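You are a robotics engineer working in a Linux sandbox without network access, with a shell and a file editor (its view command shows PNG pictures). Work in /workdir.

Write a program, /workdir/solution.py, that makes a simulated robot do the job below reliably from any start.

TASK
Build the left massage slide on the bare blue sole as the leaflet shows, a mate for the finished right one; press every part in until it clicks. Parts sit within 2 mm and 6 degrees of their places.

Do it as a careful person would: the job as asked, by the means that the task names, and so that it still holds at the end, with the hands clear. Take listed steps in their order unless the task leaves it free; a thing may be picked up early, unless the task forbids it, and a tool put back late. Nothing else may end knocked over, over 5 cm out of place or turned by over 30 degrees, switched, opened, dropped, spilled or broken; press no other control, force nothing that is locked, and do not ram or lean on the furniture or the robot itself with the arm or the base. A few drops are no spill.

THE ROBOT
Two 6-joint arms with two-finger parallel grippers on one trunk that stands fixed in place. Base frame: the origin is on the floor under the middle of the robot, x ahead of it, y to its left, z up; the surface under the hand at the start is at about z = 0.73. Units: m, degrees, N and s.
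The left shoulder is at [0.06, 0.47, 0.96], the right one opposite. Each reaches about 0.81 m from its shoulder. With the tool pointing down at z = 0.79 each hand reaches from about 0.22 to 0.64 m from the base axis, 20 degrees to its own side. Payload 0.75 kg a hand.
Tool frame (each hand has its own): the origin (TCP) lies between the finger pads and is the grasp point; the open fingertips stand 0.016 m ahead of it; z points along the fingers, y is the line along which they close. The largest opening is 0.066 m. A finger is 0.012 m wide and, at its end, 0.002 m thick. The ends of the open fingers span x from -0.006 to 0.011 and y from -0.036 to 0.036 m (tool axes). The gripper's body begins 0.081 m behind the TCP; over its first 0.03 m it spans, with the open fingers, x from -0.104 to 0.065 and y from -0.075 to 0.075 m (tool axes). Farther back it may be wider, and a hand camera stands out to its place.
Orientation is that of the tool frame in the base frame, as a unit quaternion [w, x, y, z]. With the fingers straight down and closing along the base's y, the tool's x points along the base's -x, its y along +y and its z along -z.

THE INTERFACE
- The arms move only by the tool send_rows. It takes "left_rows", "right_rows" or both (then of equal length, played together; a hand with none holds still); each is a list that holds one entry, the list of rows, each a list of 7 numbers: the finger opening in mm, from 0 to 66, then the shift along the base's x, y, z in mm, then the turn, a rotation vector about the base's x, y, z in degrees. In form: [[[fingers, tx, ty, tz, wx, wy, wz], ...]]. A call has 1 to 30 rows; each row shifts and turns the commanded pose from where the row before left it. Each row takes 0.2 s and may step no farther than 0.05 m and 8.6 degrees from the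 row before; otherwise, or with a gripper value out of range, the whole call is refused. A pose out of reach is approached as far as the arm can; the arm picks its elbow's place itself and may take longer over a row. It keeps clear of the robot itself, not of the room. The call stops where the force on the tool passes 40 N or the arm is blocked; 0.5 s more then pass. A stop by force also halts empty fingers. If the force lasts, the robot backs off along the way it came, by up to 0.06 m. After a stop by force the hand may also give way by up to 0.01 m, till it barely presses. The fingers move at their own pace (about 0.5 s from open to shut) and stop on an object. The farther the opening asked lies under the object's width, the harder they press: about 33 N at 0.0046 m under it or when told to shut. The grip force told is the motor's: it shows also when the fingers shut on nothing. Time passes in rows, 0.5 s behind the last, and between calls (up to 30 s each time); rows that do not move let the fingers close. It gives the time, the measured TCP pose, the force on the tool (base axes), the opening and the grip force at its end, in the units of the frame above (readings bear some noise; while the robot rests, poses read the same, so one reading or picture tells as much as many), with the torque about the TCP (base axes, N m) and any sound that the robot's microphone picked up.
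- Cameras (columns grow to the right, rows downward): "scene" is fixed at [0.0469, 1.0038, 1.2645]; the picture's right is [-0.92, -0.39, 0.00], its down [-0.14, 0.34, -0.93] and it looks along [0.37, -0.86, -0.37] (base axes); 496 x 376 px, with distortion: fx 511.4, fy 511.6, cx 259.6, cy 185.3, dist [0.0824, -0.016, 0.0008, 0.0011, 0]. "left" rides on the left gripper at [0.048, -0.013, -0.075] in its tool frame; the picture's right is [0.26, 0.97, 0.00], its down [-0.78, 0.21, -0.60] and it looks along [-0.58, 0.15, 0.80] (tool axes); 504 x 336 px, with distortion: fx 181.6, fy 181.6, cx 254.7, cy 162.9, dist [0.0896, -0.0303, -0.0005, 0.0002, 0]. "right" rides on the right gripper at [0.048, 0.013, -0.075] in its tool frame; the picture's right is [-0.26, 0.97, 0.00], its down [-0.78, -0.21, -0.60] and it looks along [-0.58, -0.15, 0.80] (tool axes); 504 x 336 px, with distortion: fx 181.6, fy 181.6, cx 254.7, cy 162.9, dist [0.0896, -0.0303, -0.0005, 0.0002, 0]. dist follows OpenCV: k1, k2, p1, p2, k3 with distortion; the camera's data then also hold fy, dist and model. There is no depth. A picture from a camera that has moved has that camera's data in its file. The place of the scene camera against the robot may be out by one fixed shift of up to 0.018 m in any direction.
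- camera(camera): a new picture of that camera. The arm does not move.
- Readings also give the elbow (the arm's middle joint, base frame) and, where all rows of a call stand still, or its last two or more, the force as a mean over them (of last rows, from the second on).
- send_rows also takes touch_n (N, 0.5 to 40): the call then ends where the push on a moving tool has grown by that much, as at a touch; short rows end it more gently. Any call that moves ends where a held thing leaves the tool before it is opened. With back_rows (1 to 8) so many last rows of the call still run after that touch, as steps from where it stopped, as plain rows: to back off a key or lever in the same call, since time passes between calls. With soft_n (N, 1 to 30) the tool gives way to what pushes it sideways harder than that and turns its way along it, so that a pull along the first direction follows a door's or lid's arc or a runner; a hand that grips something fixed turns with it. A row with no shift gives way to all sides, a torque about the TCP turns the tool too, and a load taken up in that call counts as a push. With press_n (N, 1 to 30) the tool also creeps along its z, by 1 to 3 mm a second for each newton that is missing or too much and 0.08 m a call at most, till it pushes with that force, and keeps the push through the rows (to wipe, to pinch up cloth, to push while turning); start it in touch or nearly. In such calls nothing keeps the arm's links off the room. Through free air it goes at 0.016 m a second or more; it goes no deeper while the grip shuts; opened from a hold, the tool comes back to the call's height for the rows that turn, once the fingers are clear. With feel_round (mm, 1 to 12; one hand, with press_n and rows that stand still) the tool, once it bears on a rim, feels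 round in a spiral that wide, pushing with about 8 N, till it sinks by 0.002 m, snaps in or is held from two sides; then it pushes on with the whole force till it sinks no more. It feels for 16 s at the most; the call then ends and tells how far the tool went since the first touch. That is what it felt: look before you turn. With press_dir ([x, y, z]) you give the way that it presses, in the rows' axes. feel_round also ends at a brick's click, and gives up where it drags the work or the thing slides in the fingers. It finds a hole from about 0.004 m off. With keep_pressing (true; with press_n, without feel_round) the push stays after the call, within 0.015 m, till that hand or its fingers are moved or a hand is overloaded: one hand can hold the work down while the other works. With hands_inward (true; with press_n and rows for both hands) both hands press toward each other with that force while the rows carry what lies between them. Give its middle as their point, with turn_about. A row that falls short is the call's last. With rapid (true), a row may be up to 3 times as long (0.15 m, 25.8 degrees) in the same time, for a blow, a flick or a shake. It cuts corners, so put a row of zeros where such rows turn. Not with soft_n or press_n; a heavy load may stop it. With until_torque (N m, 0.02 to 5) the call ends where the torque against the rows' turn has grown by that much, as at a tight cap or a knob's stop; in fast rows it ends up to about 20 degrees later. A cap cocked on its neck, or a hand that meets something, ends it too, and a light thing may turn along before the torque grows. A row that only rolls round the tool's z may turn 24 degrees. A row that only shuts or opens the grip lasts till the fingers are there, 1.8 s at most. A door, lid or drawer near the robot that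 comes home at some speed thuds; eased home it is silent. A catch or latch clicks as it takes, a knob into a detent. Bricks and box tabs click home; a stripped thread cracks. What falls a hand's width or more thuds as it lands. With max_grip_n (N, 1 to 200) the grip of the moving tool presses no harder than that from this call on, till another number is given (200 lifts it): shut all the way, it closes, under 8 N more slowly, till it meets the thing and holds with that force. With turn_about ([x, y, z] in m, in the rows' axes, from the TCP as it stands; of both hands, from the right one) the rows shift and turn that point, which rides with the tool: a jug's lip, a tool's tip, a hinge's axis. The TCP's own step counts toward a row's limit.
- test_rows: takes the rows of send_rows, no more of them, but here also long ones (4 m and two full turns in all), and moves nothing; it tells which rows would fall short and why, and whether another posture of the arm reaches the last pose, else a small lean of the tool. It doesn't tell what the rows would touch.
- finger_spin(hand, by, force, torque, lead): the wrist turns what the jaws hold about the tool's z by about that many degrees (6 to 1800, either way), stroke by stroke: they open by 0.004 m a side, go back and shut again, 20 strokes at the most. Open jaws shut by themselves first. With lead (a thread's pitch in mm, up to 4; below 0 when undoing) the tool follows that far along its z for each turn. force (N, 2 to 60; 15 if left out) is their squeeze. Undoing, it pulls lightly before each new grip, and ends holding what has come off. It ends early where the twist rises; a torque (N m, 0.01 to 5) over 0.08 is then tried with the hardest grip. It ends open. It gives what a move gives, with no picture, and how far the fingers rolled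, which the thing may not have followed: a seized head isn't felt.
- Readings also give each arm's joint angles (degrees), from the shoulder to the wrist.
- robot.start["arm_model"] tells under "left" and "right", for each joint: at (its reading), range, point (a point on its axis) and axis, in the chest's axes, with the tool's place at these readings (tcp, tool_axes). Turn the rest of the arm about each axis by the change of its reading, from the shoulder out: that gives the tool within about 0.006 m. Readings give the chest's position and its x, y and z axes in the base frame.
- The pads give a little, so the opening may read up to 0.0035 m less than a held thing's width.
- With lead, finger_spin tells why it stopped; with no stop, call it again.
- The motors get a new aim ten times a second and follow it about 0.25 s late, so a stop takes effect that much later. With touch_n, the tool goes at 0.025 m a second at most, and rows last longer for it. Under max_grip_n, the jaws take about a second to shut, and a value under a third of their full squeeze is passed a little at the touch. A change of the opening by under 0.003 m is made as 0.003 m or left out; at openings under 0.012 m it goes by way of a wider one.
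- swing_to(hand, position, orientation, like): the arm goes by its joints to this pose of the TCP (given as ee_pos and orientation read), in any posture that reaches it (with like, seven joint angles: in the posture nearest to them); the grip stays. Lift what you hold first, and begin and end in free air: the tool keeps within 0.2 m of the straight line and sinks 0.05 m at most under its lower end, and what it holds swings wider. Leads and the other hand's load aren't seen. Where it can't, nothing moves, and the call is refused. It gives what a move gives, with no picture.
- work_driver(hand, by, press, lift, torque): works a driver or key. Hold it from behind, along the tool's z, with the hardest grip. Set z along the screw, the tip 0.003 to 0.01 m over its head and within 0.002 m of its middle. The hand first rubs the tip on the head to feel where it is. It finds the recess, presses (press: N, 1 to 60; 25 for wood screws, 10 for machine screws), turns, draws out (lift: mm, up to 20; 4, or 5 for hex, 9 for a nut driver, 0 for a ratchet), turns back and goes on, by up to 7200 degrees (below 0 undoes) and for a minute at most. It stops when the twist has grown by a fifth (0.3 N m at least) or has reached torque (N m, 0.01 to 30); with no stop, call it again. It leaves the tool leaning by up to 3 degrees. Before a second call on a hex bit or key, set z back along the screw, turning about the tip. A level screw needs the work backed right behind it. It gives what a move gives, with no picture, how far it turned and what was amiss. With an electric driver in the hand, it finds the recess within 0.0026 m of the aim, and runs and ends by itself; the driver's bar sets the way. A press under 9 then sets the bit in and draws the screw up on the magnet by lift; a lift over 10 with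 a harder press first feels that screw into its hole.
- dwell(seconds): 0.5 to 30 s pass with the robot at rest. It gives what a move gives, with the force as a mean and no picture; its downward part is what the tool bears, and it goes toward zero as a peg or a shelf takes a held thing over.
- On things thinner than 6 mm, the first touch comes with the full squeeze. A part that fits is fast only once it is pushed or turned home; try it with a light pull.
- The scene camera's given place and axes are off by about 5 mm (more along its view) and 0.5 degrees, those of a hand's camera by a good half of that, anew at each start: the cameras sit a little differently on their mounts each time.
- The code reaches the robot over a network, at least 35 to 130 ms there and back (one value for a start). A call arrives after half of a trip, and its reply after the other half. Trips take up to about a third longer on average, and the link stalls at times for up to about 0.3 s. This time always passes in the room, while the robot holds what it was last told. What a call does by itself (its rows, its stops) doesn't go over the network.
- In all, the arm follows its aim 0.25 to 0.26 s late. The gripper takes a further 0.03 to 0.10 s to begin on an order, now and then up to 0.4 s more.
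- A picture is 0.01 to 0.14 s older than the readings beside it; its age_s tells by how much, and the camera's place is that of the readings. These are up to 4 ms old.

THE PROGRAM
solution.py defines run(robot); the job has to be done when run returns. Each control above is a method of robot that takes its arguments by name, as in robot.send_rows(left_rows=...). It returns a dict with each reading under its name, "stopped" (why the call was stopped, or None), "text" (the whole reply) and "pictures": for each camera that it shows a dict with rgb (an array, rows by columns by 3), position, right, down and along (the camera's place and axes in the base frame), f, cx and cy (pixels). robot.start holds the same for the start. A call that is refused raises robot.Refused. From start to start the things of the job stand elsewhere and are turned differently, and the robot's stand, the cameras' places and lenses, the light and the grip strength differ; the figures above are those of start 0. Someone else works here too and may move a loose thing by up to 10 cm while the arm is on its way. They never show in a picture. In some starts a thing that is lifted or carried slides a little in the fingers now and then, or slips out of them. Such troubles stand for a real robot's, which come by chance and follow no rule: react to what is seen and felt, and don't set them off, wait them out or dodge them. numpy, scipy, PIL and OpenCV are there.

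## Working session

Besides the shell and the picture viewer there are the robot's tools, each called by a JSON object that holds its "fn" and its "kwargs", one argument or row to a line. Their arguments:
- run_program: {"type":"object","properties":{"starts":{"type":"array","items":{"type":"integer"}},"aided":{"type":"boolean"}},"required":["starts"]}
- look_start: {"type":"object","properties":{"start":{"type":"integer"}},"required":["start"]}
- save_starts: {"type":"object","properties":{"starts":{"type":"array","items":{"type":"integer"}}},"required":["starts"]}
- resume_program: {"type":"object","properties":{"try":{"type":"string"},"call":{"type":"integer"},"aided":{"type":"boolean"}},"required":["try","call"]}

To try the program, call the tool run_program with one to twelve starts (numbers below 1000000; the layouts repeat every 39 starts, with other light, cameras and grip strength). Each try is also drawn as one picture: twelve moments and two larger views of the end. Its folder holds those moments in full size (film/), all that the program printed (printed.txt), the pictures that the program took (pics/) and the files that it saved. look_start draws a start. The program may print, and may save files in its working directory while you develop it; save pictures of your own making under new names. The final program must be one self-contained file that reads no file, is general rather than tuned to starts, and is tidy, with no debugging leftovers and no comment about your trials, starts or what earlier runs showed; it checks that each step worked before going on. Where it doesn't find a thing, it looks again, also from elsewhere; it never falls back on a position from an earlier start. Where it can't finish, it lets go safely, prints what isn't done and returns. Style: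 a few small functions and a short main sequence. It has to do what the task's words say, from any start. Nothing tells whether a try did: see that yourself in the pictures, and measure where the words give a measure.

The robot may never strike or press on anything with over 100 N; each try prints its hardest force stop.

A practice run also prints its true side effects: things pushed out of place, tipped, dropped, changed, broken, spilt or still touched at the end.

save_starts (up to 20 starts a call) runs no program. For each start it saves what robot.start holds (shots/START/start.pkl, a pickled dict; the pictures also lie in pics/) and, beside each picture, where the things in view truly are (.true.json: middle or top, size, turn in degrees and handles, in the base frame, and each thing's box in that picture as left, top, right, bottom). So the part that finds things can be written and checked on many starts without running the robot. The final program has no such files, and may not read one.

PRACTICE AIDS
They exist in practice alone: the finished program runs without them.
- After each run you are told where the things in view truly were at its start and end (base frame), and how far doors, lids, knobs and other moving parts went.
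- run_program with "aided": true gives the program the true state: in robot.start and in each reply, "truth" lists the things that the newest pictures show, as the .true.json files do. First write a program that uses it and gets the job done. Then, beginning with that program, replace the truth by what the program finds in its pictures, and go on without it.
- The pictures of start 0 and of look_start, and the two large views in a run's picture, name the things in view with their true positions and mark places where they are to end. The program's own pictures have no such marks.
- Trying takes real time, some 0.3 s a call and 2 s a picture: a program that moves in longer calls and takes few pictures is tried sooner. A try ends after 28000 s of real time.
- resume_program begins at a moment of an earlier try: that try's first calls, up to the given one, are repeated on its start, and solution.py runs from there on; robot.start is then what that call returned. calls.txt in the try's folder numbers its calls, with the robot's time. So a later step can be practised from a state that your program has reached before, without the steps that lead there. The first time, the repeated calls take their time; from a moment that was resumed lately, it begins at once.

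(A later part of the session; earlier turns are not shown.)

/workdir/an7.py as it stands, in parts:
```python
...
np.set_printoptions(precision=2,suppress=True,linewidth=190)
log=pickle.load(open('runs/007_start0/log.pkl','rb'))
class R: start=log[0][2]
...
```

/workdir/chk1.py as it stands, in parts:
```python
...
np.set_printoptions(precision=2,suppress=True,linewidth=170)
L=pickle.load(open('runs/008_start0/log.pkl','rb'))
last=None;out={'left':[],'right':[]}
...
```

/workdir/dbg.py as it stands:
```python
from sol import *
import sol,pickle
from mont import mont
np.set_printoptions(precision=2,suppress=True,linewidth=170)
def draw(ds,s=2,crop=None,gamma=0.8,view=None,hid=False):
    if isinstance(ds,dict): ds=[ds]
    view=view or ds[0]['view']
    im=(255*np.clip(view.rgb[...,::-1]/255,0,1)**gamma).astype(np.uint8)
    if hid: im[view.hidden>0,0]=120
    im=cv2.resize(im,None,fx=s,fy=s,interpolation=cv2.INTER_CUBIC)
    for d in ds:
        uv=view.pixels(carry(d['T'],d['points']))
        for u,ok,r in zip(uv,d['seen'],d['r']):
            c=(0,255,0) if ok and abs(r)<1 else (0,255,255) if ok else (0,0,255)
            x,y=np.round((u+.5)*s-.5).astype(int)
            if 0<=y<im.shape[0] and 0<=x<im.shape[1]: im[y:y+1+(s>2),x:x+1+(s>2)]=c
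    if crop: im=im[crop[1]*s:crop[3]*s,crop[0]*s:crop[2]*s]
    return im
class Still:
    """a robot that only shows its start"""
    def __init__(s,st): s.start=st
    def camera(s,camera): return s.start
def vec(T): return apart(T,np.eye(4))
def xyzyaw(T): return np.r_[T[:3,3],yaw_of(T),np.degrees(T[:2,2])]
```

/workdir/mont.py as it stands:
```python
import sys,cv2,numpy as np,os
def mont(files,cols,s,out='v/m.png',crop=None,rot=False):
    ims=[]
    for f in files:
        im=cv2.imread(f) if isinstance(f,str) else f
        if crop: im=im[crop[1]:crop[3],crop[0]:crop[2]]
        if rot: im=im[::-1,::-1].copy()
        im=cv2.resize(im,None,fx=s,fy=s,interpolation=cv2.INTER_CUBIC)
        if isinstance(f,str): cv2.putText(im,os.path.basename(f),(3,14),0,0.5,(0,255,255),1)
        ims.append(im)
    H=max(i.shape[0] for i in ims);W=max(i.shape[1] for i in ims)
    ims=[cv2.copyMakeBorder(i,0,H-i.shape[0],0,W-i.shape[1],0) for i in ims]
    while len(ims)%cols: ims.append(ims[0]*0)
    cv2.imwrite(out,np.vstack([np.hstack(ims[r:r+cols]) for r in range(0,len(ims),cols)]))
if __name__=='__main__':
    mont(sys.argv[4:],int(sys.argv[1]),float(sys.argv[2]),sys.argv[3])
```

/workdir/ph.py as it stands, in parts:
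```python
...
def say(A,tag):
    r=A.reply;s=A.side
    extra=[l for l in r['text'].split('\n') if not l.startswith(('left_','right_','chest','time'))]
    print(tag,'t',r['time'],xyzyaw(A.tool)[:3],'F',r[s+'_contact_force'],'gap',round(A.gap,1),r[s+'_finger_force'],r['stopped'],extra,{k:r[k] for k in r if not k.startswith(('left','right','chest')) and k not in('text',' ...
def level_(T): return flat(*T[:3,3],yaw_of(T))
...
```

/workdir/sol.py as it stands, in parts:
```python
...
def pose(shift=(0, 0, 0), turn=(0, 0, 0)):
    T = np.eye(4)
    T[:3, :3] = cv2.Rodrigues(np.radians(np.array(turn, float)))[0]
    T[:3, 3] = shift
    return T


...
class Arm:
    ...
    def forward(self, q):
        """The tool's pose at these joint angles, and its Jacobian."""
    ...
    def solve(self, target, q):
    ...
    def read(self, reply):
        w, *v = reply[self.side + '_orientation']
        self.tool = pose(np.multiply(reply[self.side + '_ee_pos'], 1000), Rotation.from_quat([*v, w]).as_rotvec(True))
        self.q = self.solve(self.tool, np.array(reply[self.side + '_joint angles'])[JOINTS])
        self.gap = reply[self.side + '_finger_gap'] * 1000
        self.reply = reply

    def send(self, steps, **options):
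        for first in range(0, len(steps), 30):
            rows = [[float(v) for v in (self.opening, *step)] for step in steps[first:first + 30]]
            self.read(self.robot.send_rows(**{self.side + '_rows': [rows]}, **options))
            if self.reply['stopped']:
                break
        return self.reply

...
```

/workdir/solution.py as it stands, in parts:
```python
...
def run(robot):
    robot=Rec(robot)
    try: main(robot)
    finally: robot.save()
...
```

```bash
cd /workdir && cut -c1-130 runs/009_start0/printed.txt | head -32; ls runs/009_start0; python mont.py 3 0.55 v/m.png runs/009_start0/d0[1457]* runs/009_start0/d1[3-8]*
```

```text
0.9502487562189055 0.9661016949152542
above t 7.0 [ 649.9 -360.7  819.6] F [1.3, 0.9, 2.4] gap 66.0 0.1 None ["right joints allow a turn about the tool's z of: [170.0, 
  cushion [ 657.54 -354.47  740.13    0.     -0.15    1.98] sup 0.97 182 sd [0.16 0.08 0.36 0.8  1.06 0.01]
down t 8.8 [ 652.5 -355.3  785. ] F [-9.3, -1.3, 2.0] gap 66.0 0.1 None ["right joints allow a turn about the tool's z of: [170.0,
  cushion [ 656.7  -352.38  740.75    0.     -0.16    2.44] sup 0.95 189 sd [0.14 0.07 0.25 0.62 0.94 0.01]
down t 10.6 [ 657.1 -352.2  773.5] F [-1.6, -0.6, 1.5] gap 66.0 0.1 None ["right joints allow a turn about the tool's z of: [170.0
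  cushion [ 656.68 -351.1   740.75   -0.01    0.12    3.05] sup 0.96 187 sd [0.12 0.06 0.2  0.59 0.84 0.01]
down t 12.2 [ 653.1 -350.4  760.7] F [1.5, 0.5, 2.5] gap 66.0 0.1 None ["right joints allow a turn about the tool's z of: [170.0, 
  cushion [ 656.68 -350.18  740.76   -0.05    0.79    3.19] sup 0.87 185 sd [0.16 0.08 0.2  0.63 0.75 0.01]
err [ 1.81 -0.09 -0.74  0.15  0.13  0.43]
down t 13.6 [ 651.7 -349.9  756.5] F [-9.3, -1.6, 2.6] gap 66.0 0.1 None ["right joints allow a turn about the tool's z of: [170.0
grip t 15.2 [ 652.  -350.   756.3] F [-9.4, -1.5, 3.3] gap 44.7 32.7 None ["right joints allow a turn about the tool's z of: [170.
lift t 17.1 [ 652.2 -350.1  791.9] F [3.1, 0.4, -4.8] gap 44.7 32.9 None ["right joints allow a turn about the tool's z of: [170.0
  held [ 657.64 -349.44  774.16   -0.06   -0.96    2.05] sup 0.96 134 sd [0.19 0.12 0.25 0.91 0.88 0.01]
[   0.83   -1.11   16.17   13.57 -158.97   -7.26] [   0.6    -0.43   18.56   13.87 -161.19   -5.97]
over t 21.7 [452.8 -15.6 829.8] F [-1.7, -1.9, 1.6] gap 44.7 32.9 None ["right joints allow a turn about the tool's z of: [170.0, 
  held [456.25 -11.51 812.16  35.34   0.01  -0.35] sup 0.7 133 sd [0.21 0.13 0.27 0.82 0.86 0.01]
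  sole [ 452.25 -101.41  749.31   -2.37   -2.79    1.49] sup 0.98 299 sd [0.17 0.1  0.31 0.26 0.42 0.12]
rel [ 0.5  -4.88 64.9   3.13  1.22 -0.27]
down t 23.9 [452.5 -14.9 800.4] F [-1.3, -0.8, 2.3] gap 44.7 32.5 None ["right joints allow a turn about the tool's z of: [170.0, 
  held [456.87 -11.45 782.69  35.64  -3.1    0.99] sup 0.74 135 sd [0.19 0.12 0.23 0.79 0.84 0.01]
  sole [451.21 -99.38 749.79  -2.16  -2.54   1.25] sup 0.97 280 sd [0.14 0.09 0.22 0.21 0.27 0.1 ]
rel [ 0.19 -5.98 34.54 -0.11 -0.61 -0.23]
down t 25.8 [448.9  -9.6 785.6] F [-5.8, -6.9, 2.7] gap 46.3 33.1 None ["right joints allow a turn about the tool's z of: [170.0, 
  held [452.27  -6.76 768.88  35.47  -1.9    1.83] sup 0.87 137 sd [0.17 0.11 0.23 0.74 0.71 0.01]
  sole [450.53 -99.15 750.    -2.17  -2.56   1.46] sup 0.96 220 sd [0.13 0.08 0.21 0.21 0.24 0.09]
rel [-0.77  0.49 21.13  0.08  0.75 -0.32]
down t 27.6 [448.6 -10.1 776.9] F [0.9, 1.6, 2.4] gap 46.5 33.3 None ["right joints allow a turn about the tool's z of: [170.0, -1
  held [451.86  -7.21 760.61  35.98  -1.87   1.85] sup 0.91 134 sd [0.16 0.1  0.22 0.71 0.63 0.01]
  sole [449.7  -98.3  750.41  -2.23  -2.31   1.57] sup 0.96 150 sd [0.18 0.08 0.32 0.25 0.3  0.13]
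rel [-1.5  -0.34 12.59  0.03  0.52  0.25]
down t 29.1 [449.2 -11.5 774.2] F [0.7, 0.6, 4.9] gap 46.5 32.7 None ["right joints allow a turn about the tool's z of: [170.0, -1
calls.txt
d01_cushion.png
d02_cushion.png
d03_cushion.png
d04_cushion.png
d05_held.png
d06_held.png
d07_sole.png
d08_held.png
d09_sole.png
d10_held.png
d11_sole.png
d12_held.png
d13_sole.png
d14_held.png
d15_sole.png
d16_held.png
d17_sole.png
d18_sole.png
film
film.png
log.pkl
pics
printed.txt
solution.py
```

View /workdir/v/m.png

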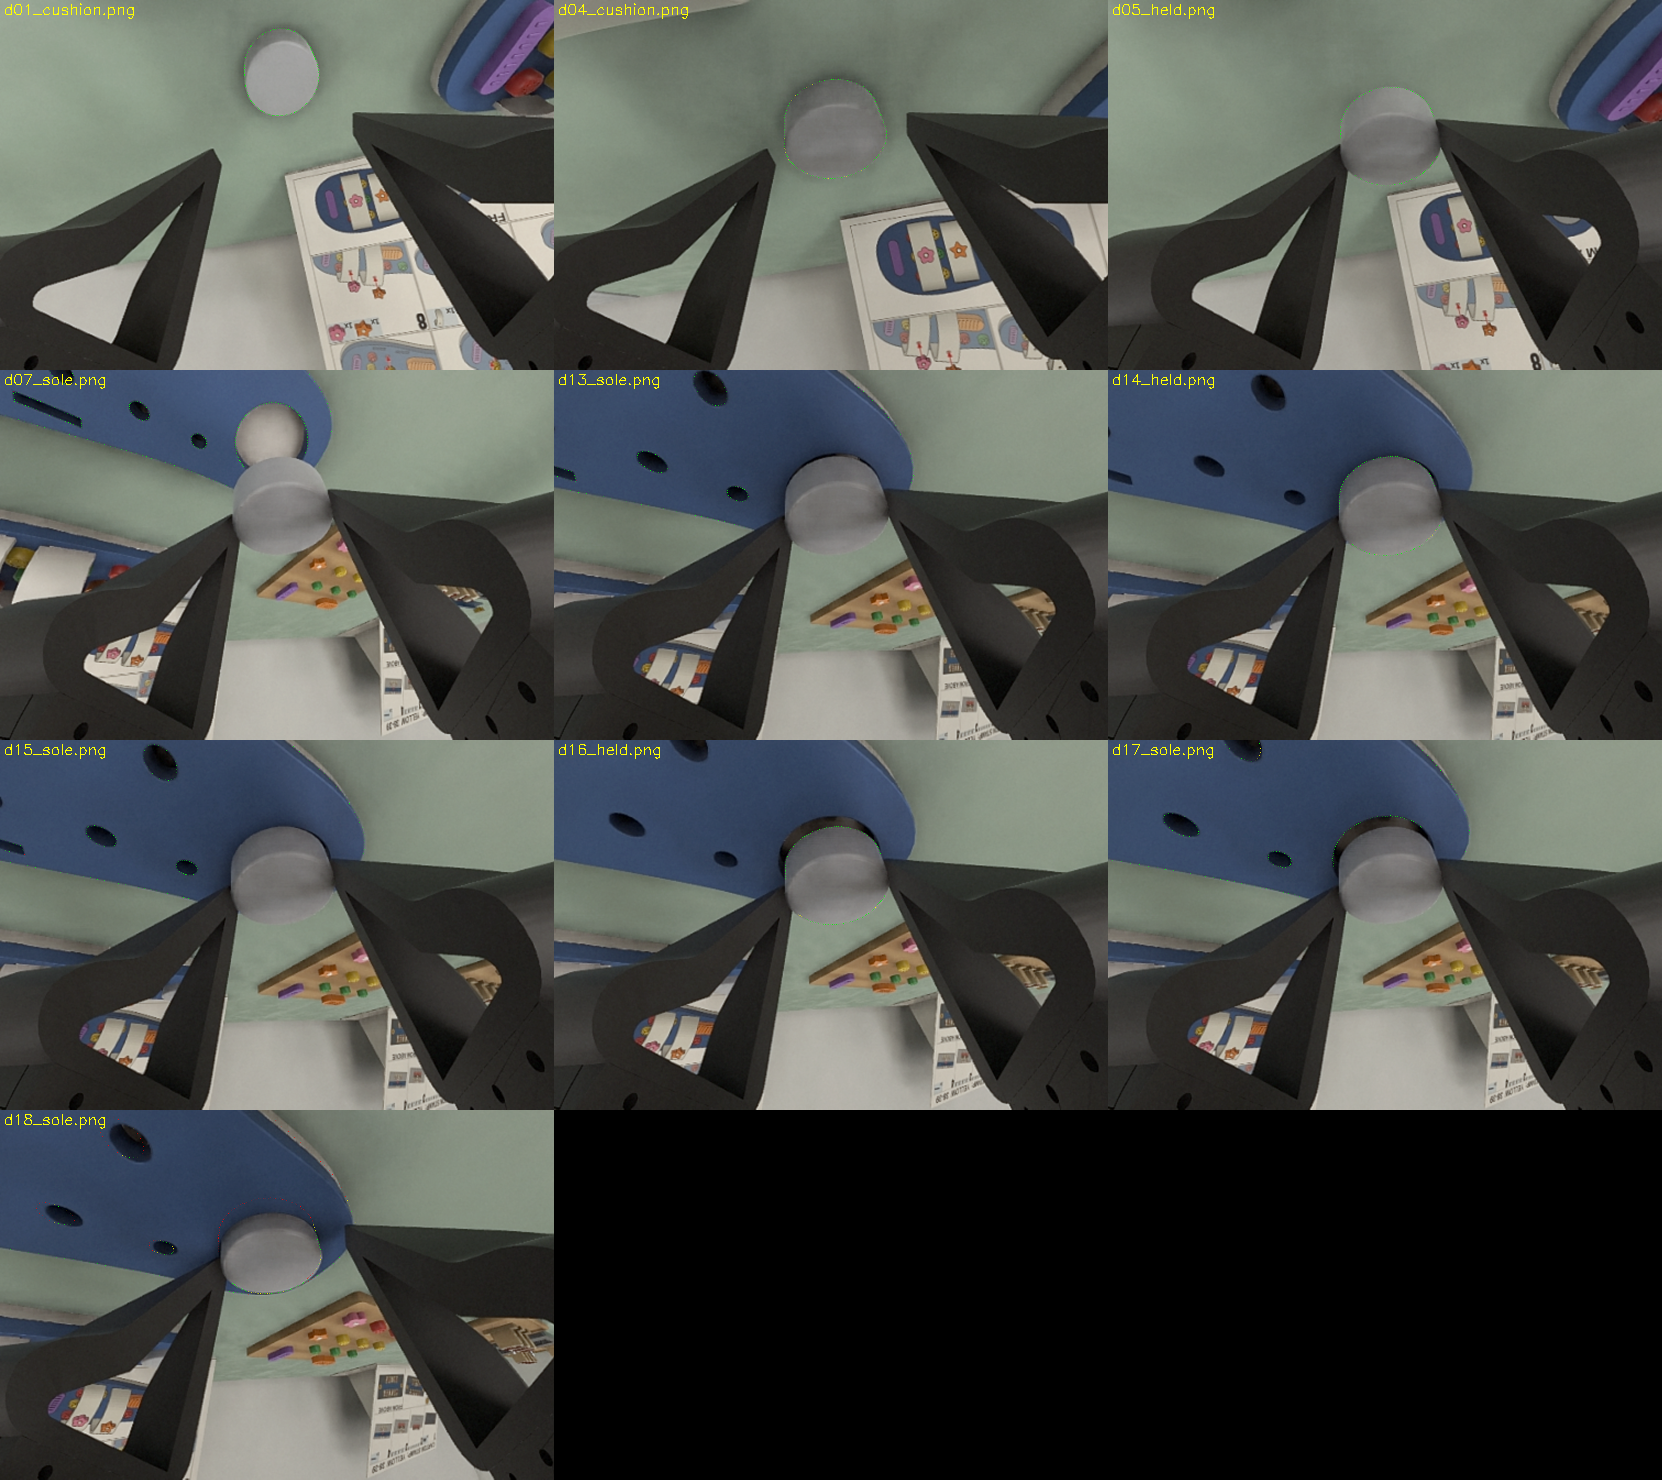

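```bash
cd /workdir && cat > an9.py <<'E'
from dbg import *
L=pickle.load(open('runs/009_start0/log.pkl','rb'))
print([r['text'] for n,k,r in L if n=='send_rows' and k.get('press_n')==25][0])
data={'left':[],'right':[]}
for run in('007_start0','008_start0','009_start0'):
    L=pickle.load(open(f'runs/{run}/log.pkl','rb'))
    st=L[0][2];A={h:Arm(Still(st),h) for h in data};cmd={h:A[h].tool.copy() for h in data}
    for n,kw,r in L[1:]:
        if n!='send_rows':continue
        if 'press_n' in kw: break
        for h in data:
            if h+'_rows' in kw:
                for row in kw[h+'_rows'][0]:
                    cmd[h][:3,3]+=row[1:4];cmd[h][:3,:3]=pose(turn=row[4:])[:3,:3]@cmd[h][:3,:3]
                a=A[h];a.read(r);qc=a.solve(cmd[h],a.q);J=a.forward(a.q)[1]
                w=np.r_[r[h+'_contact_force'],r[h+'_wrist_torque']]
                tau=-(J[:3].T@w[:3]*180/np.pi/1000+J[3:].T@w[3:])
                data[h].append(np.r_[qc-a.q,tau,int(run[:3])])
import matplotlib;matplotlib.use('Agg');import matplotlib.pyplot as P
f,ax=P.subplots(2,6,figsize=(16,6))
for i,h in enumerate(data):
    d=np.array(data[h]);print(h,len(d))
    for j in range(6):
        ok=abs(d[:,j])<2
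        ax[i,j].scatter(d[ok,j],d[ok,6+j],c=d[ok,12],s=5,vmin=7,vmax=9);ax[i,j].set_title(h+str(j+1))
P.tight_layout();P.savefig('v/m.png',dpi=80)
E
python an9.py
```

```text
time: 40.0
left_ee_pos: [0.3261, 0.4014, 0.9532]
left_orientation: [0.003, -0.003, 1.0, -0.004]
left_contact_force: [1.2, -0.3, -0.7]
left_mean force: [1.51, -0.51, -0.56]
left_wrist_torque: [-0.01, -0.01, -0.01]
left_finger_gap: 0.066
left_finger_force: 0.1
left_joint angles: [14.1, -12.1, 0.0, 124.2, 0.5, 67.5, 14.3]
left_elbow: [0.0551, 0.4709, 1.266]
right_ee_pos: [0.457, 0.0024, 0.7662]
right_orientation: [0.202, -0.383, 0.898, 0.082]
right_contact_force: [-10.0, -11.6, 26.0]
right_mean force: [-7.96, -9.73, 22.07]
right_wrist_torque: [-0.57, 0.02, -0.27]
right_finger_gap: 0.0465
right_finger_force: 32.6
right_joint angles: [50.7, 52.0, 0.0, 68.2, -4.1, 34.9, 7.3]
right_elbow: [0.2331, -0.259, 1.098]
right joints allow a turn about the tool's z of: [160.0, -180.0]
chest position: [-0.0004, -0.0001, 0.96]
chest axes: [[1.0, 0.0, 0.0005], [0.0, 1.0, 0.0001], [-0.0005, -0.0001, 1.0]]Traceback (most recent call last):
  File "/workdir/an9.py", line 19, in <module>
    import matplotlib;matplotlib.use('Agg');import matplotlib.pyplot as P
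    ^^^^^^^^^^^^^^^^^
ModuleNotFoundError: No module named 'matplotlib'
```

View /workdir/v/m.png

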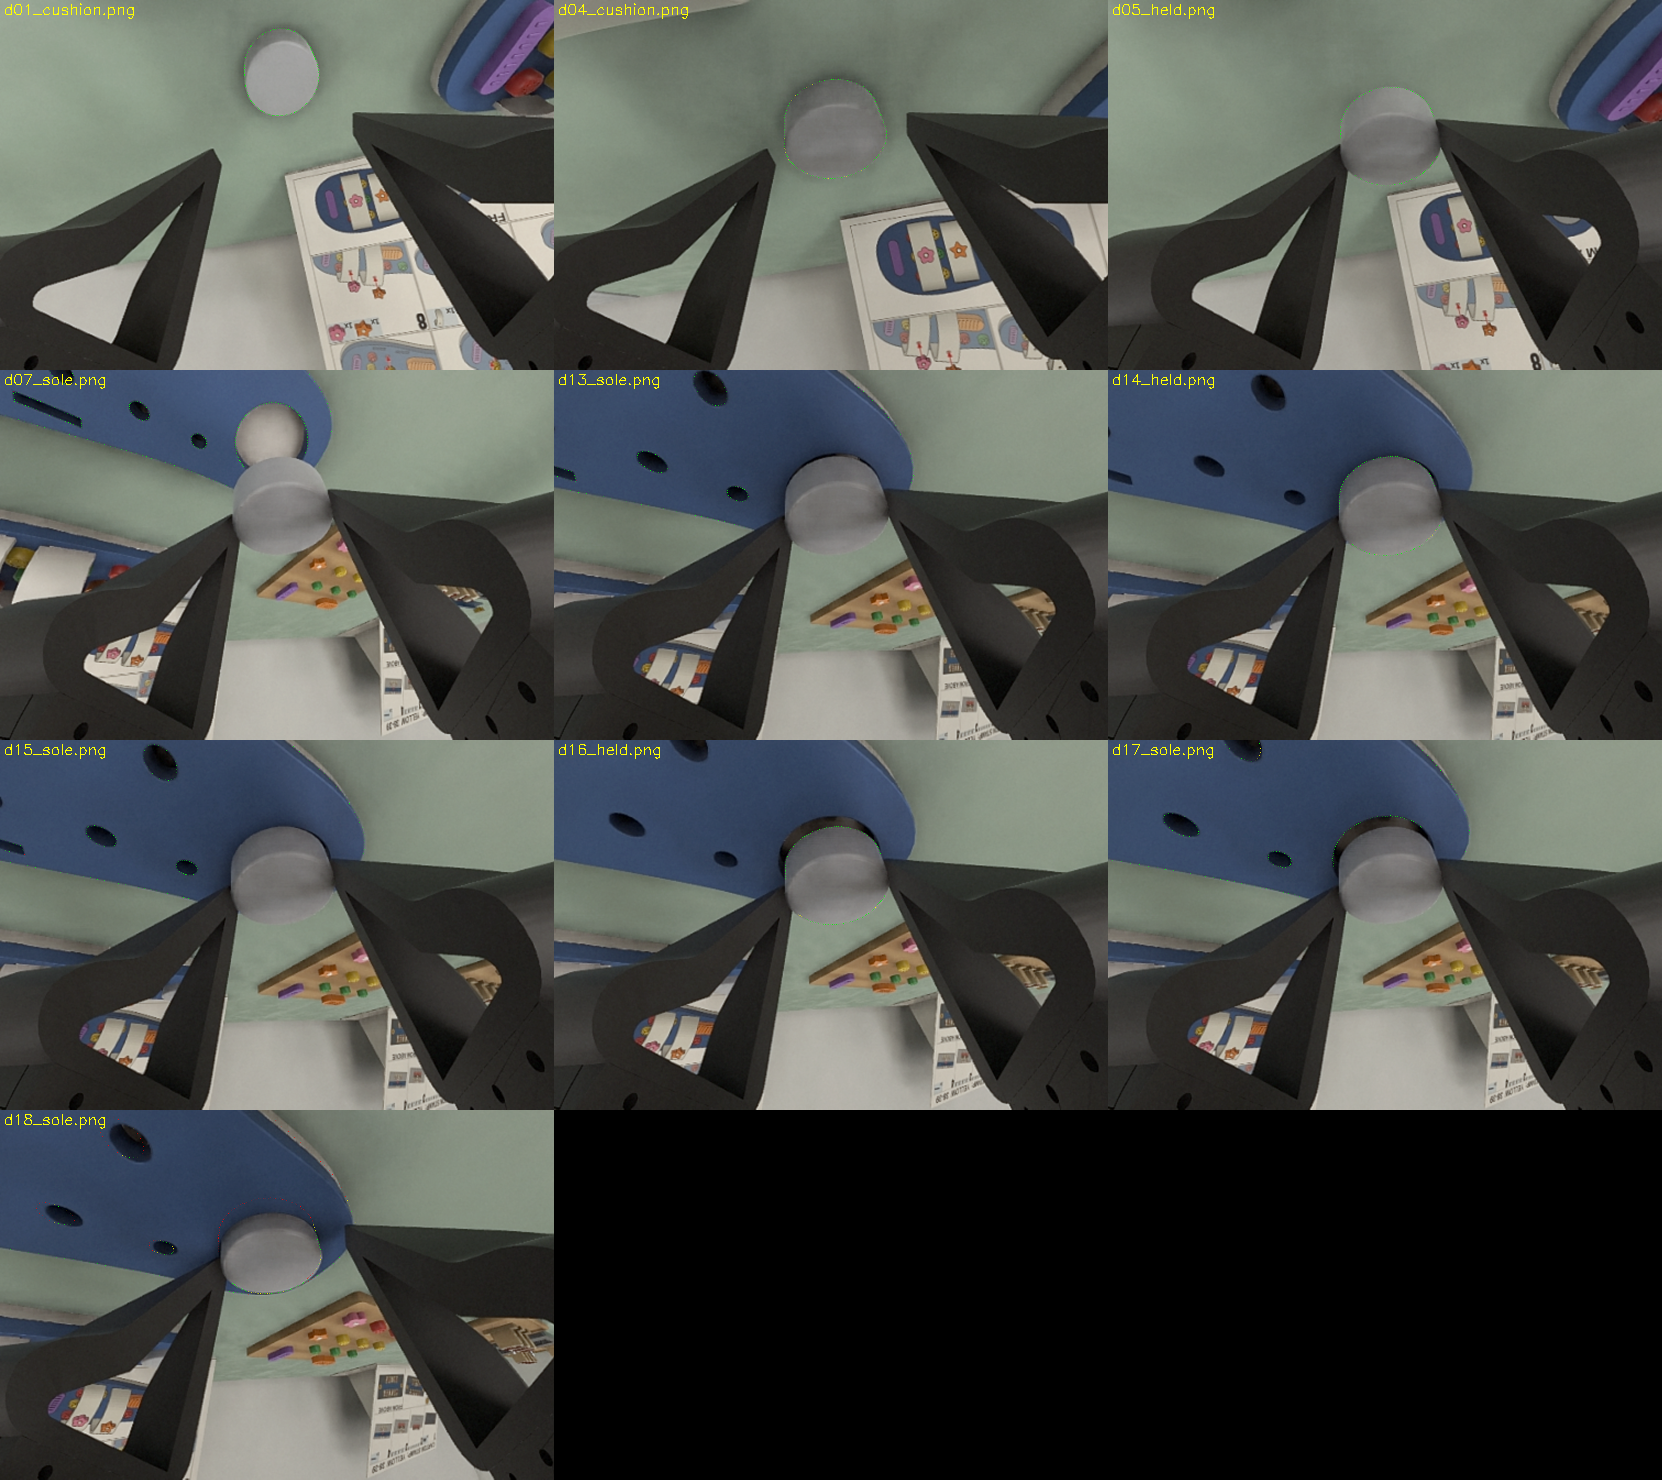

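```bash
cd /workdir && cat >> dbg.py <<'E'
def scatter(x,y,c=None,title='',size=220):
    im=np.full((size,size,3),255,np.uint8);x=np.array(x,float);y=np.array(y,float)
    mx,my=abs(x).max()*1.05+1e-9,abs(y).max()*1.05+1e-9
    cv2.line(im,(size//2,0),(size//2,size),(200,200,200));cv2.line(im,(0,size//2),(size,size//2),(200,200,200))
    pal=[(200,0,0),(0,150,0),(0,0,220),(0,0,0),(200,0,200),(0,160,200)]
    for i in range(len(x)): cv2.circle(im,(int(size/2*(1+x[i]/mx)),int(size/2*(1-y[i]/my))),1,pal[int(c[i])%6 if c is not None else 0],-1)
    cv2.putText(im,f'{title} {mx:.2f} {my:.2f}',(2,12),0,.42,(0,0,0));cv2.rectangle(im,(0,0),(size-1,size-1),(0,0,0))
    return im
E
python - <<'E'
s=open('/workdir/an9.py').read()
s=s[:s.index('import matplotlib')].replace("print([r['text']","#")+'''ims=[]
for i,h in enumerate(data):
    d=np.array(data[h]);print(h,len(d))
    for j in range(6):
        ok=abs(d[:,j])<2
        ims.append(scatter(d[ok,j],d[ok,6+j],d[ok,12]-7,h+str(j+1)))
        k=np.polyfit(d[ok,6+j],d[ok,j],1);print(j+1,'deg/Nm',k,'res',np.median(abs(np.polyval(k,d[ok,6+j])-d[ok,j])))
mont(ims,6,1)
'''
open('/workdir/an9.py','w').write(s)
E
python an9.py
```

```text
left 166
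1 deg/Nm [0.   0.32] res 0.02524882880520235
2 deg/Nm [ 0.32 -0.1 ] res 0.27507553428982345
3 deg/Nm [ 0.03 -1.37] res 0.1417750581405408
4 deg/Nm [ 0.24 -1.35] res 0.15869857513481767
5 deg/Nm [0.14 0.6 ] res 0.15545698620394746
6 deg/Nm [1.46 1.26] res 0.18521974988157197
right 135
1 deg/Nm [-0.08  0.52] res 0.27188904314538576
2 deg/Nm [0.32 0.42] res 0.282850664128503
3 deg/Nm [ 0.33 -0.64] res 0.4918331763437083
4 deg/Nm [ 0.7 -1.1] res 0.5212479342414764
5 deg/Nm [-0.11 -0.06] res 0.5039096528173038
6 deg/Nm [-6.    1.07] res 0.4533426568090886
```

```bash
cd /workdir && cat > an9.py <<'E'
from dbg import *
data={'left':[],'right':[]}
for run in('007_start0','008_start0','009_start0'):
    L=pickle.load(open(f'runs/{run}/log.pkl','rb'))
    st=L[0][2];A={h:Arm(Still(st),h) for h in data};last={h:np.zeros(6) for h in data}
    for n,kw,r in L[1:]:
        if n!='send_rows':continue
        if 'press_n' in kw: break
        for h in data:
            if h+'_rows' in kw:
                a=A[h];q0=a.q+last[h]*np.array([.7,.7,.7,1,1,1]);cmd=a.forward(q0)[0];qp=a.q
                for row in kw[h+'_rows'][0]:
                    cmd[:3,3]+=row[1:4];cmd[:3,:3]=pose(turn=row[4:])[:3,:3]@cmd[:3,:3]
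                a.read(r);qc=a.solve(cmd,a.q);J=a.forward(a.q)[1]
                w=np.r_[r.get(h+'_mean force',r[h+'_contact_force']),r[h+'_wrist_torque']]
                tau=-(J[:3].T@w[:3]*180/np.pi/1000+J[3:].T@w[3:])
                if abs(a.q-qp).max()<10: data[h].append(np.r_[qc-q0-(a.q-qp),tau-last[h],int(run[:3]),a.q-qp,tau])
                last[h]=tau
ims=[];ims2=[]
for i,h in enumerate(data):
    d=np.array(data[h]);print(h,len(d))
    for j in range(6):
        ok=abs(d[:,j])<3
        ims.append(scatter(d[ok,j],d[ok,6+j],d[ok,12]-7,h+str(j+1)))
        ims2.append(scatter(np.clip(d[:,13+j],-2,2),d[:,19+j],d[:,12]-7,h+str(j+1)+' dq,tau'))
        k=np.polyfit(d[ok,6+j],d[ok,j],1);print(j+1,'deg/Nm',k,'res',np.median(abs(np.polyval(k,d[ok,6+j])-d[ok,j])))
mont(ims+ims2,6,1)
E
python an9.py
```

```text
left 161
1 deg/Nm [-0. -0.] res 0.02157319599468449
2 deg/Nm [ 0.1  -0.01] res 0.10797217803500445
3 deg/Nm [ 0.01 -0.  ] res 0.10531058037074187
4 deg/Nm [-0.27 -0.01] res 0.10022179320519692
5 deg/Nm [ 0.15 -0.  ] res 0.12555045455918026
6 deg/Nm [0.75 0.01] res 0.0865584280288911
right 112
1 deg/Nm [-0.22  0.75] res 0.813974562637194
2 deg/Nm [ 0.23 -0.09] res 1.1177674646647469
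3 deg/Nm [ 0.25 -0.59] res 0.7027699235429636
4 deg/Nm [ 3.43 -0.08] res 0.3347448264038547
5 deg/Nm [-0.24  0.12] res 0.6573673577850713
6 deg/Nm [-4.66  0.09] res 0.22717523399736325
```

View /workdir/v/m.png

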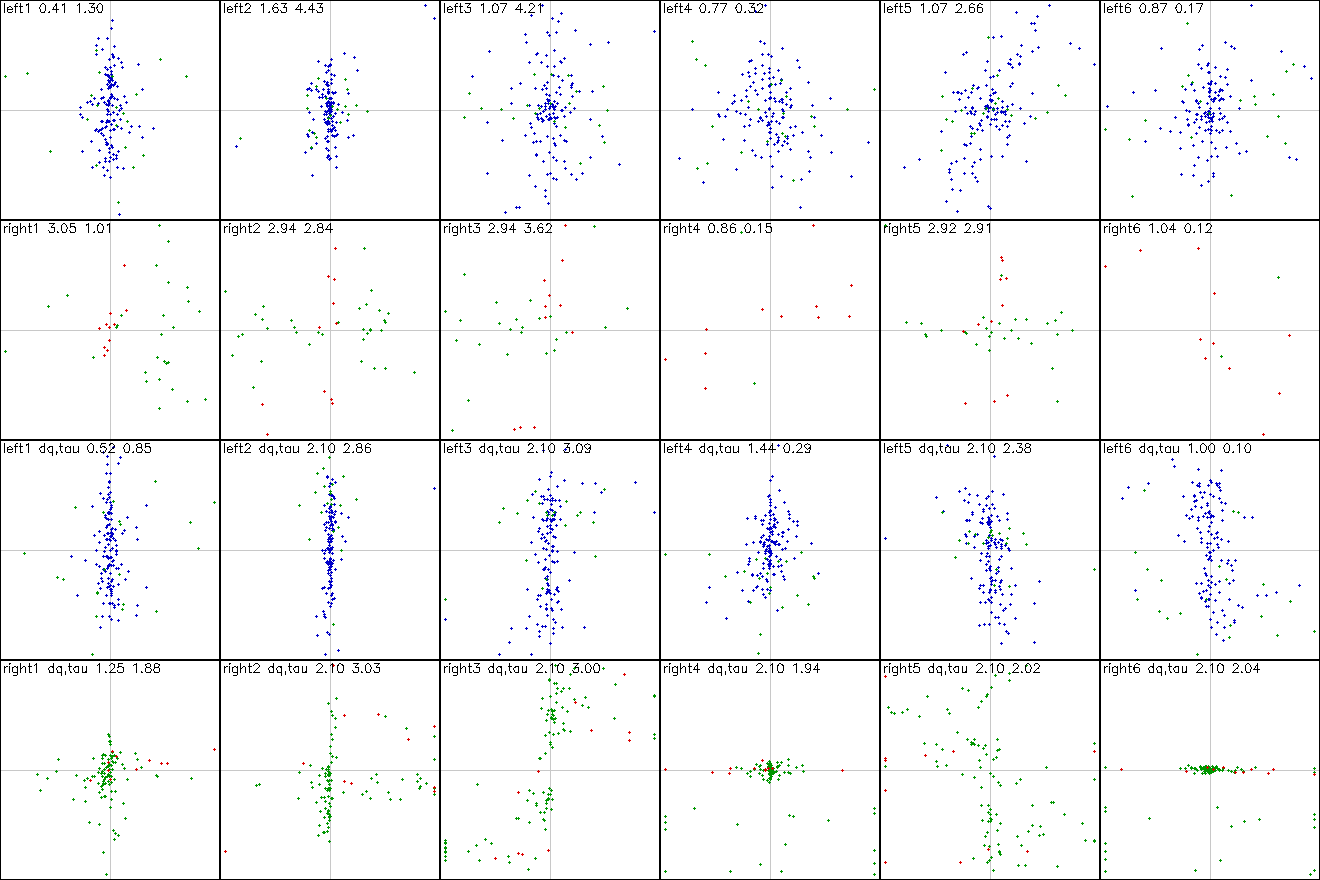

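```bash
cd /workdir && cat > an9.py <<'E'
from dbg import *
rows=[]
for run,h in(('007_start0','left'),('009_start0','right'),('008_start0','left')):
    L=pickle.load(open(f'runs/{run}/log.pkl','rb'))
    st=L[0][2];a=Arm(Still(st),h);cmd=a.tool.copy();k=0
    for n,kw,r in L[1:]:
        if n!='send_rows' or h+'_rows' not in kw:continue
        if 'press_n' in kw: break
        for row in kw[h+'_rows'][0]:
            cmd[:3,3]+=row[1:4];cmd[:3,:3]=pose(turn=row[4:])[:3,:3]@cmd[:3,:3]
        a.read(r);qc=a.solve(cmd,a.q);J=a.forward(a.q)[1];k+=1
        F=np.array(r.get(h+'_mean force',r[h+'_contact_force']));M=np.array(r[h+'_wrist_torque'])
        Jv=J[:3]*180/np.pi/1000
        if run[2]=='9' or run[2]=='8' or k<12: print(run[:3],'d',qc-a.q,'F',F,'M',M,'JvF',-Jv.T@F)
E
python an9.py | head -48
```

```text
007 d [ 0.32  0.56 -2.09 -1.02  0.7   0.73] F [-6.7  9.3  0.2] M [ 0.04 -0.07  0.02] JvF [-0.1  -1.16 -2.77  0.04 -2.02  0.  ]
007 d [ 0.43 -1.11 -1.79 -1.42  0.82  1.3 ] F [-1.9  1.9 -3.8] M [-0.17 -0.03  0.03] JvF [-0.3  -2.78 -2.1  -0.02 -0.83  0.  ]
007 d [ 0.41  0.5  -1.15 -1.2   0.55  1.23] F [ 0.2 -1.3  2.4] M [ 0.16  0.08 -0.04] JvF [-0.39  1.77  1.23 -0.11  0.43 -0.  ]
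007 d [ 0.43  0.54 -1.35 -1.31  0.85  1.32] F [ 0.64 -1.15  2.85] M [ 0.2   0.08 -0.05] JvF [-0.09  2.09  1.44 -0.05  0.5  -0.  ]
007 d [ 0.4   0.5  -1.3  -1.2   0.7   1.22] F [ 0.59 -0.75  2.22] M [ 0.19  0.09 -0.04] JvF [ 0.03  1.62  1.1  -0.02  0.38 -0.  ]
007 d [ 0.39  0.51 -1.37 -1.2   0.77  1.22] F [ 0.87 -0.36  2.57] M [ 0.18  0.06 -0.02] JvF [ 0.33  1.82  1.19  0.04  0.39 -0.  ]
007 d [ 0.41  0.52 -1.46 -1.22  0.84  1.25] F [ 0.65 -0.35  2.3 ] M [ 0.17  0.09 -0.03] JvF [ 0.22  1.62  1.05  0.02  0.34 -0.  ]
007 d [ 0.3   0.51 -1.5  -1.25  0.87  1.36] F [ 1.8 -2.2  2.2] M [0.17 0.05 0.  ] JvF [ 0.14  1.9   1.61 -0.01  0.71 -0.  ]
007 d [ 0.19  0.44 -1.44 -1.3   0.78  1.38] F [ 0.6 -0.4  2.1] M [ 0.13  0.09 -0.01] JvF [ 0.17  1.49  0.98  0.01  0.32 -0.  ]
007 d [ 0.12  0.45 -1.51 -1.27  0.83  1.24] F [-1.   0.2  1.8] M [ 0.08  0.05 -0.05] JvF [-0.46  1.07  0.47 -0.11  0.03  0.  ]
007 d [ 0.08  0.44 -1.52 -1.31  0.85  1.32] F [ 0.5 -0.3  1.7] M [ 0.08  0.05 -0.01] JvF [ 0.16  1.21  0.79  0.01  0.26 -0.  ]
009 d [ 0.41  0.88 -1.17 -1.38  0.51  1.09] F [1.43 0.13 1.77] M [-0.03  0.14  0.02] JvF [ 0.08  1.26  1.04  0.01  0.39 -0.  ]
009 d [ 0.52  0.66 -1.46 -1.99 -0.19  1.86] F [-8.63 -1.8   2.07] M [ 0.03  0.19 -0.03] JvF [ 0.08 -0.29 -2.14  0.02 -1.53  0.  ]
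009 d [ 0.42  0.84 -1.26 -1.64  0.19  1.85] F [-1.85 -0.55  2.24] M [ 0.01  0.18 -0.05] JvF [ 0.11  1.    0.13  0.03 -0.2   0.  ]
009 d [ 0.26  0.91 -1.21 -1.04  0.53  0.9 ] F [1.44 0.29 2.31] M [-0.05  0.16  0.  ] JvF [ 0.    1.69  1.25  0.01  0.43 -0.  ]
009 d [ 0.18  0.98 -2.19 -1.83  0.99  1.64] F [-8.86 -1.47  2.27] M [-0.02 -0.08 -0.01] JvF [-0.19 -0.46 -2.27 -0.04 -1.54  0.  ]
009 d [ 0.18  0.71 -1.59 -1.74  0.28  1.69] F [-9.51 -1.72  2.47] M [ 0.02 -0.16  0.04] JvF [-0.12 -0.48 -2.43 -0.03 -1.66  0.  ]
009 d [ 0.2  -1.31 -1.33 -1.67  0.44  1.46] F [ 2.41  0.5  -4.7 ] M [ 0.   -0.18  0.  ] JvF [-0.01 -2.43 -0.8  -0.    0.16 -0.  ]
009 d [ 0.19  0.34 -0.43 -1.23 -0.27  1.1 ] F [-0.79 -0.34  1.89] M [-0.05 -0.04  0.02] JvF [-0.23  1.03  0.42 -0.06 -0.03 -0.  ]
009 d [ 0.58  0.45 -0.41 -1.83 -0.23  1.66] F [0.86 0.26 1.92] M [-0.02  0.1  -0.06] JvF [ 0.29  1.27  0.88  0.08  0.26 -0.  ]
009 d [ 0.41  0.49 -1.15 -1.23 -0.11  1.05] F [-5.76 -7.12  1.8 ] M [-0.08  0.03  0.  ] JvF [ 0.12 -0.51 -2.33 -0.   -1.62  0.  ]
009 d [ 0.14  0.7  -0.85 -1.84  0.23  1.36] F [0.99 0.88 2.43] M [-0.12  0.17 -0.02] JvF [ 0.11  1.7   1.24  0.05  0.41 -0.  ]
009 d [ 0.59  0.62 -0.52 -1.53 -0.08  1.44] F [1.49 1.02 4.75] M [-0.17  0.25 -0.03] JvF [ 0.29  3.18  2.15  0.11  0.64 -0.  ]
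009 d [ 0.58 -0.86 -0.91 -1.28  0.45  1.44] F [ 7.62  8.4  -2.9 ] M [-0.19  0.06  0.01] JvF [ 0.23  0.36  2.8   0.1   1.91 -0.  ]
008 d [ 0.11  0.19  0.38 -0.11 -0.88 -0.11] F [ 4.9 -1.6 -0.1] M [ 0.1   0.14 -0.01] JvF [-0.04  0.01  1.57 -0.04  1.03  0.  ]
008 d [ 0.47  0.63 -2.06 -1.11  0.8   0.46] F [-7.5 11.   0. ] M [-0.1  -0.12  0.01] JvF [ 0.14 -0.95 -2.88  0.11 -2.35  0.  ]
008 d [ 0.55 -0.94 -1.64 -1.46  0.65  1.  ] F [-1.   1.4 -3. ] M [-0.15 -0.05  0.02] JvF [-0.01 -2.09 -1.53  0.04 -0.58  0.  ]
008 d [ 0.54  0.82 -1.5  -1.23  0.72  0.91] F [ 0.7 -1.   2.2] M [0.16 0.04 0.01] JvF [-0.    1.64  1.17 -0.03  0.42 -0.  ]
008 d [ 0.32  0.98 -1.86 -1.74  0.93  1.36] F [ 0.  -1.3  1.5] M [0.13 0.12 0.01] JvF [-0.49  1.15  0.86 -0.12  0.32  0.  ]
008 d [ 0.27  0.79 -1.61 -1.63  1.02  1.2 ] F [ 0.5 -1.9  2.7] M [0.06 0.16 0.02] JvF [-0.44  2.07  1.53 -0.13  0.57 -0.  ]
008 d [ 0.56  0.79 -1.56 -2.14  0.65  1.71] F [ 0.1 -0.3  2.8] M [0.13 0.12 0.03] JvF [-0.06  1.89  1.14 -0.04  0.31 -0.  ]
008 d [ 0.16  0.59 -1.03 -1.41  0.48  0.88] F [-1.5  3.   1.7] M [-0.03  0.06  0.05] JvF [ 0.31  0.6  -0.27  0.07 -0.42  0.  ]
008 d [ 0.09  0.25 -1.16 -1.32  0.55  0.89] F [ 2.1 -1.7  1.4] M [0.1  0.19 0.03] JvF [ 0.5   1.35  1.25  0.08  0.6  -0.  ]
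008 d [ 0.18  0.51 -0.97 -1.52  0.49  1.24] F [ 0.6 -1.3  3. ] M [0.12 0.19 0.01] JvF [-0.16  2.2   1.52 -0.07  0.53 -0.  ]
008 d [ 0.15  0.54 -1.06 -1.45  0.66  1.17] F [ 1.1 -0.8  3.2] M [ 0.1   0.19 -0.01] JvF [ 0.3   2.31  1.56  0.02  0.53 -0.  ]
008 d [ 0.18  0.26 -0.6  -1.27  0.24  0.65] F [-0.7 -1.2  2.1] M [0.09 0.16 0.02] JvF [-0.83  1.48  0.95 -0.19  0.28  0.  ]
008 d [ 0.37  0.36 -0.81 -1.8   0.29  1.25] F [ 0.6 -1.4  1.9] M [ 0.13  0.1  -0.01] JvF [-0.2   1.49  1.13 -0.07  0.43 -0.  ]
008 d [ 0.06  0.6  -1.29 -1.26  0.86  0.62] F [ 0.9 -0.7  2.3] M [ 0.11  0.2  -0.01] JvF [ 0.23  1.69  1.17  0.02  0.41 -0.  ]
008 d [ 0.18  0.32 -0.98 -1.67  0.38  1.16] F [-4.   4.8  1.2] M [-0.2  -0.08  0.05] JvF [-0.38 -0.22 -1.29 -0.05 -0.99  0.  ]
008 d [ 0.21  0.26 -0.98 -1.38  0.35  1.02] F [-4.2  4.7  2. ] M [-0.17 -0.06  0.  ] JvF [-0.51  0.3  -1.   -0.09 -0.93  0.  ]
008 d [ 0.31  0.54 -1.76 -1.83  1.02  1.68] F [-1.6  1.5  0.7] M [-0.11 -0.13 -0.03] JvF [-0.3   0.11 -0.34 -0.06 -0.32  0.  ]
008 d [ 0.26  0.79 -1.61 -1.5   0.86  1.04] F [ 1.6 -1.4  2.1] M [0.11 0.19 0.03] JvF [ 0.34  1.71  1.36  0.04  0.57 -0.  ]
008 d [ 0.31  0.77 -1.75 -1.64  0.9   1.28] F [ 1.8 -1.8  1.5] M [0.14 0.17 0.03] JvF [ 0.3   1.39  1.26  0.03  0.59 -0.  ]
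008 d [ 0.22  0.42 -1.19 -1.72  0.61  1.07] F [ 1.6 -1.7  1.6] M [ 0.13  0.16 -0.01] JvF [ 0.23  1.42  1.24  0.02  0.56 -0.  ]
008 d [ 0.28  0.98 -2.02 -1.63  1.05  1.42] F [ 0.3 -1.   1.8] M [ 0.13  0.14 -0.01] JvF [-0.22  1.34  0.95 -0.07  0.34 -0.  ]
008 d [ 0.31  0.81 -1.49 -1.62  0.59  1.26] F [ 0.8 -1.6  3.5] M [ 0.16  0.05 -0.02] JvF [-0.17  2.58  1.81 -0.08  0.63 -0.  ]
008 d [ 0.31  0.56 -2.14 -1.64  1.32  1.44] F [ 3.  -3.9  1.3] M [0.09 0.18 0.05] JvF [ 0.15  1.64  1.87 -0.01  0.99 -0.  ]
008 d [ 0.26  0.98 -2.02 -1.52  1.18  1.25] F [-0.1 -1.   2.5] M [ 0.11  0.04 -0.03] JvF [-0.43  1.76  1.15 -0.11  0.36  0.  ]
```

```bash
cd /workdir && python - <<'E'
import pickle
L=pickle.load(open('runs/009_start0/log.pkl','rb'))
keys=set()
for n,k,r in L:
    if r: keys|=set(r)
print(keys)
for n,k,r in L[-16:]:
    if r and n=='send_rows': print({a:b for a,b in k.items() if 'rows' not in a},[l for l in r['text'].split('\n') if l.startswith('right') and ('force' in l or 'torq' in l or 'angles' in l or 'orient' in l)])
E
cut -c1-100 runs/009_start0/calls.txt | tail -14; python mont.py 2 1.2 v/m.png runs/009_start0/pics/$(ls runs/009_start0/pics | grep png | tail -2 | head -1) runs/009_start0/pics/$(ls runs/009_start0/pics | grep png | tail -1)
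```

```text
{'pictures', 'right_joint angles', 'right_finger_force', 'right_finger_gap', 'left_finger_gap', 'right_mean force', 'stopped', 'text', 'chest position', 'arm_model', "right joints allow a turn about the tool's z of", "left joints allow a turn about the tool's z of", 'left_wrist_torque', 'right_orientation', 'left_joint angles', 'right_wrist_torque', 'left_orientation', 'right_contact_force', 'left_ee_pos', 'left_contact_force', 'right_ee_pos', 'left_finger_force', 'left_elbow', 'time', 'left_mean force', 'chest axes', 'right_elbow', 'taken'}
{} ['right_orientation: [0.158, -0.388, 0.906, 0.062]', 'right_contact_force: [0.9, 1.6, 2.4]', 'right_mean force: [0.99, 0.88, 2.43]', 'right_wrist_torque: [-0.12, 0.17, -0.02]', 'right_finger_force: 33.3', 'right_joint angles: [50.4, 50.7, 0.0, 67.0, -2.8, 43.0, 5.7]']
{} ['right_orientation: [0.161, -0.387, 0.906, 0.059]', 'right_contact_force: [0.7, 0.6, 4.9]', 'right_mean force: [1.49, 1.02, 4.75]', 'right_wrist_torque: [-0.17, 0.25, -0.03]', 'right_finger_force: 32.7', 'right_joint angles: [50.5, 50.7, 0.0, 67.4, -3.6, 42.3, 6.4]']
{} ['right_orientation: [0.17, -0.386, 0.904, 0.064]', 'right_contact_force: [6.7, 9.6, -3.8]', 'right_mean force: [7.62, 8.4, -2.9]', 'right_wrist_torque: [-0.19, 0.06, 0.01]', 'right_finger_force: 32.7', 'right_joint angles: [50.6, 50.2, 0.0, 68.9, -3.8, 40.2, 6.7]']
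{'press_n': 8, 'press_dir': [0, 0, -1]} ['right_orientation: [0.186, -0.384, 0.902, 0.075]', 'right_contact_force: [-2.6, -4.1, 9.9]', 'right_mean force: [-1.01, -1.76, 6.3]', 'right_wrist_torque: [0.02, 0.17, 0.04]', 'right_finger_force: 33.0', 'right_joint angles: [50.7, 50.5, 0.0, 68.9, -3.7, 37.7, 7.0]']
{'press_n': 15, 'press_dir': [0, 0, -1]} ['right_orientation: [0.19, -0.383, 0.901, 0.077]', 'right_contact_force: [-5.1, -8.1, 15.4]', 'right_mean force: [-5.96, -7.69, 14.88]', 'right_wrist_torque: [0.01, 0.12, 0.02]', 'right_finger_force: 32.8', 'right_joint angles: [50.7, 50.8, 0.0, 68.7, -3.7, 37.1, 7.1]']
{'press_n': 25, 'press_dir': [0, 0, -1]} ['right_orientation: [0.202, -0.383, 0.898, 0.082]', 'right_contact_force: [-10.0, -11.6, 26.0]', 'right_mean force: [-7.96, -9.73, 22.07]', 'right_wrist_torque: [-0.57, 0.02, -0.27]', 'right_finger_force: 32.6', 'right_joint angles: [50.7, 52.0, 0.0, 68.2, -4.1, 34.9, 7.3]']
{'press_n': 30, 'press_dir': [0, 0, -1]} ['right_orientation: [0.214, -0.383, 0.894, 0.088]', 'right_contact_force: [-11.5, -13.0, 33.4]', 'right_mean force: [-10.81, -12.42, 30.73]', 'right_wrist_torque: [-0.71, -0.02, -0.31]', 'right_finger_force: 32.9', 'right_joint angles: [50.7, 52.7, 0.0, 67.3, -4.3, 33.5, 7.3]']
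{} ['right_orientation: [0.216, -0.391, 0.89, 0.088]', 'right_contact_force: [-11.7, -12.2, 32.4]', 'right_mean force: [-11.57, -12.69, 32.25]', 'right_wrist_torque: [-0.65, -0.55, -0.34]', 'right_finger_force: 0.1', 'right_joint angles: [51.1, 52.8, 0.0, 67.1, -4.3, 33.3, 6.6]']
{} ['right_orientation: [0.192, -0.396, 0.895, 0.075]', 'right_contact_force: [6.1, 7.9, 2.9]', 'right_mean force: [6.42, 7.89, 2.55]', 'right_wrist_torque: [0.09, -0.21, 0.13]', 'right_finger_force: 0.1', 'right_joint angles: [51.1, 52.1, 0.0, 67.5, -3.9, 36.8, 5.9]']
22 27.6 s send_rows
23 27.7 s camera
24 29.1 s send_rows
25 29.2 s camera
26 30.8 s send_rows
27 34.5 s send_rows
28 34.6 s camera
29 37.4 s send_rows
30 40.0 s send_rows
31 42.6 s send_rows
32 42.7 s camera
33 44.4 s send_rows
34 46.2 s send_rows
35 46.3 s camera
```

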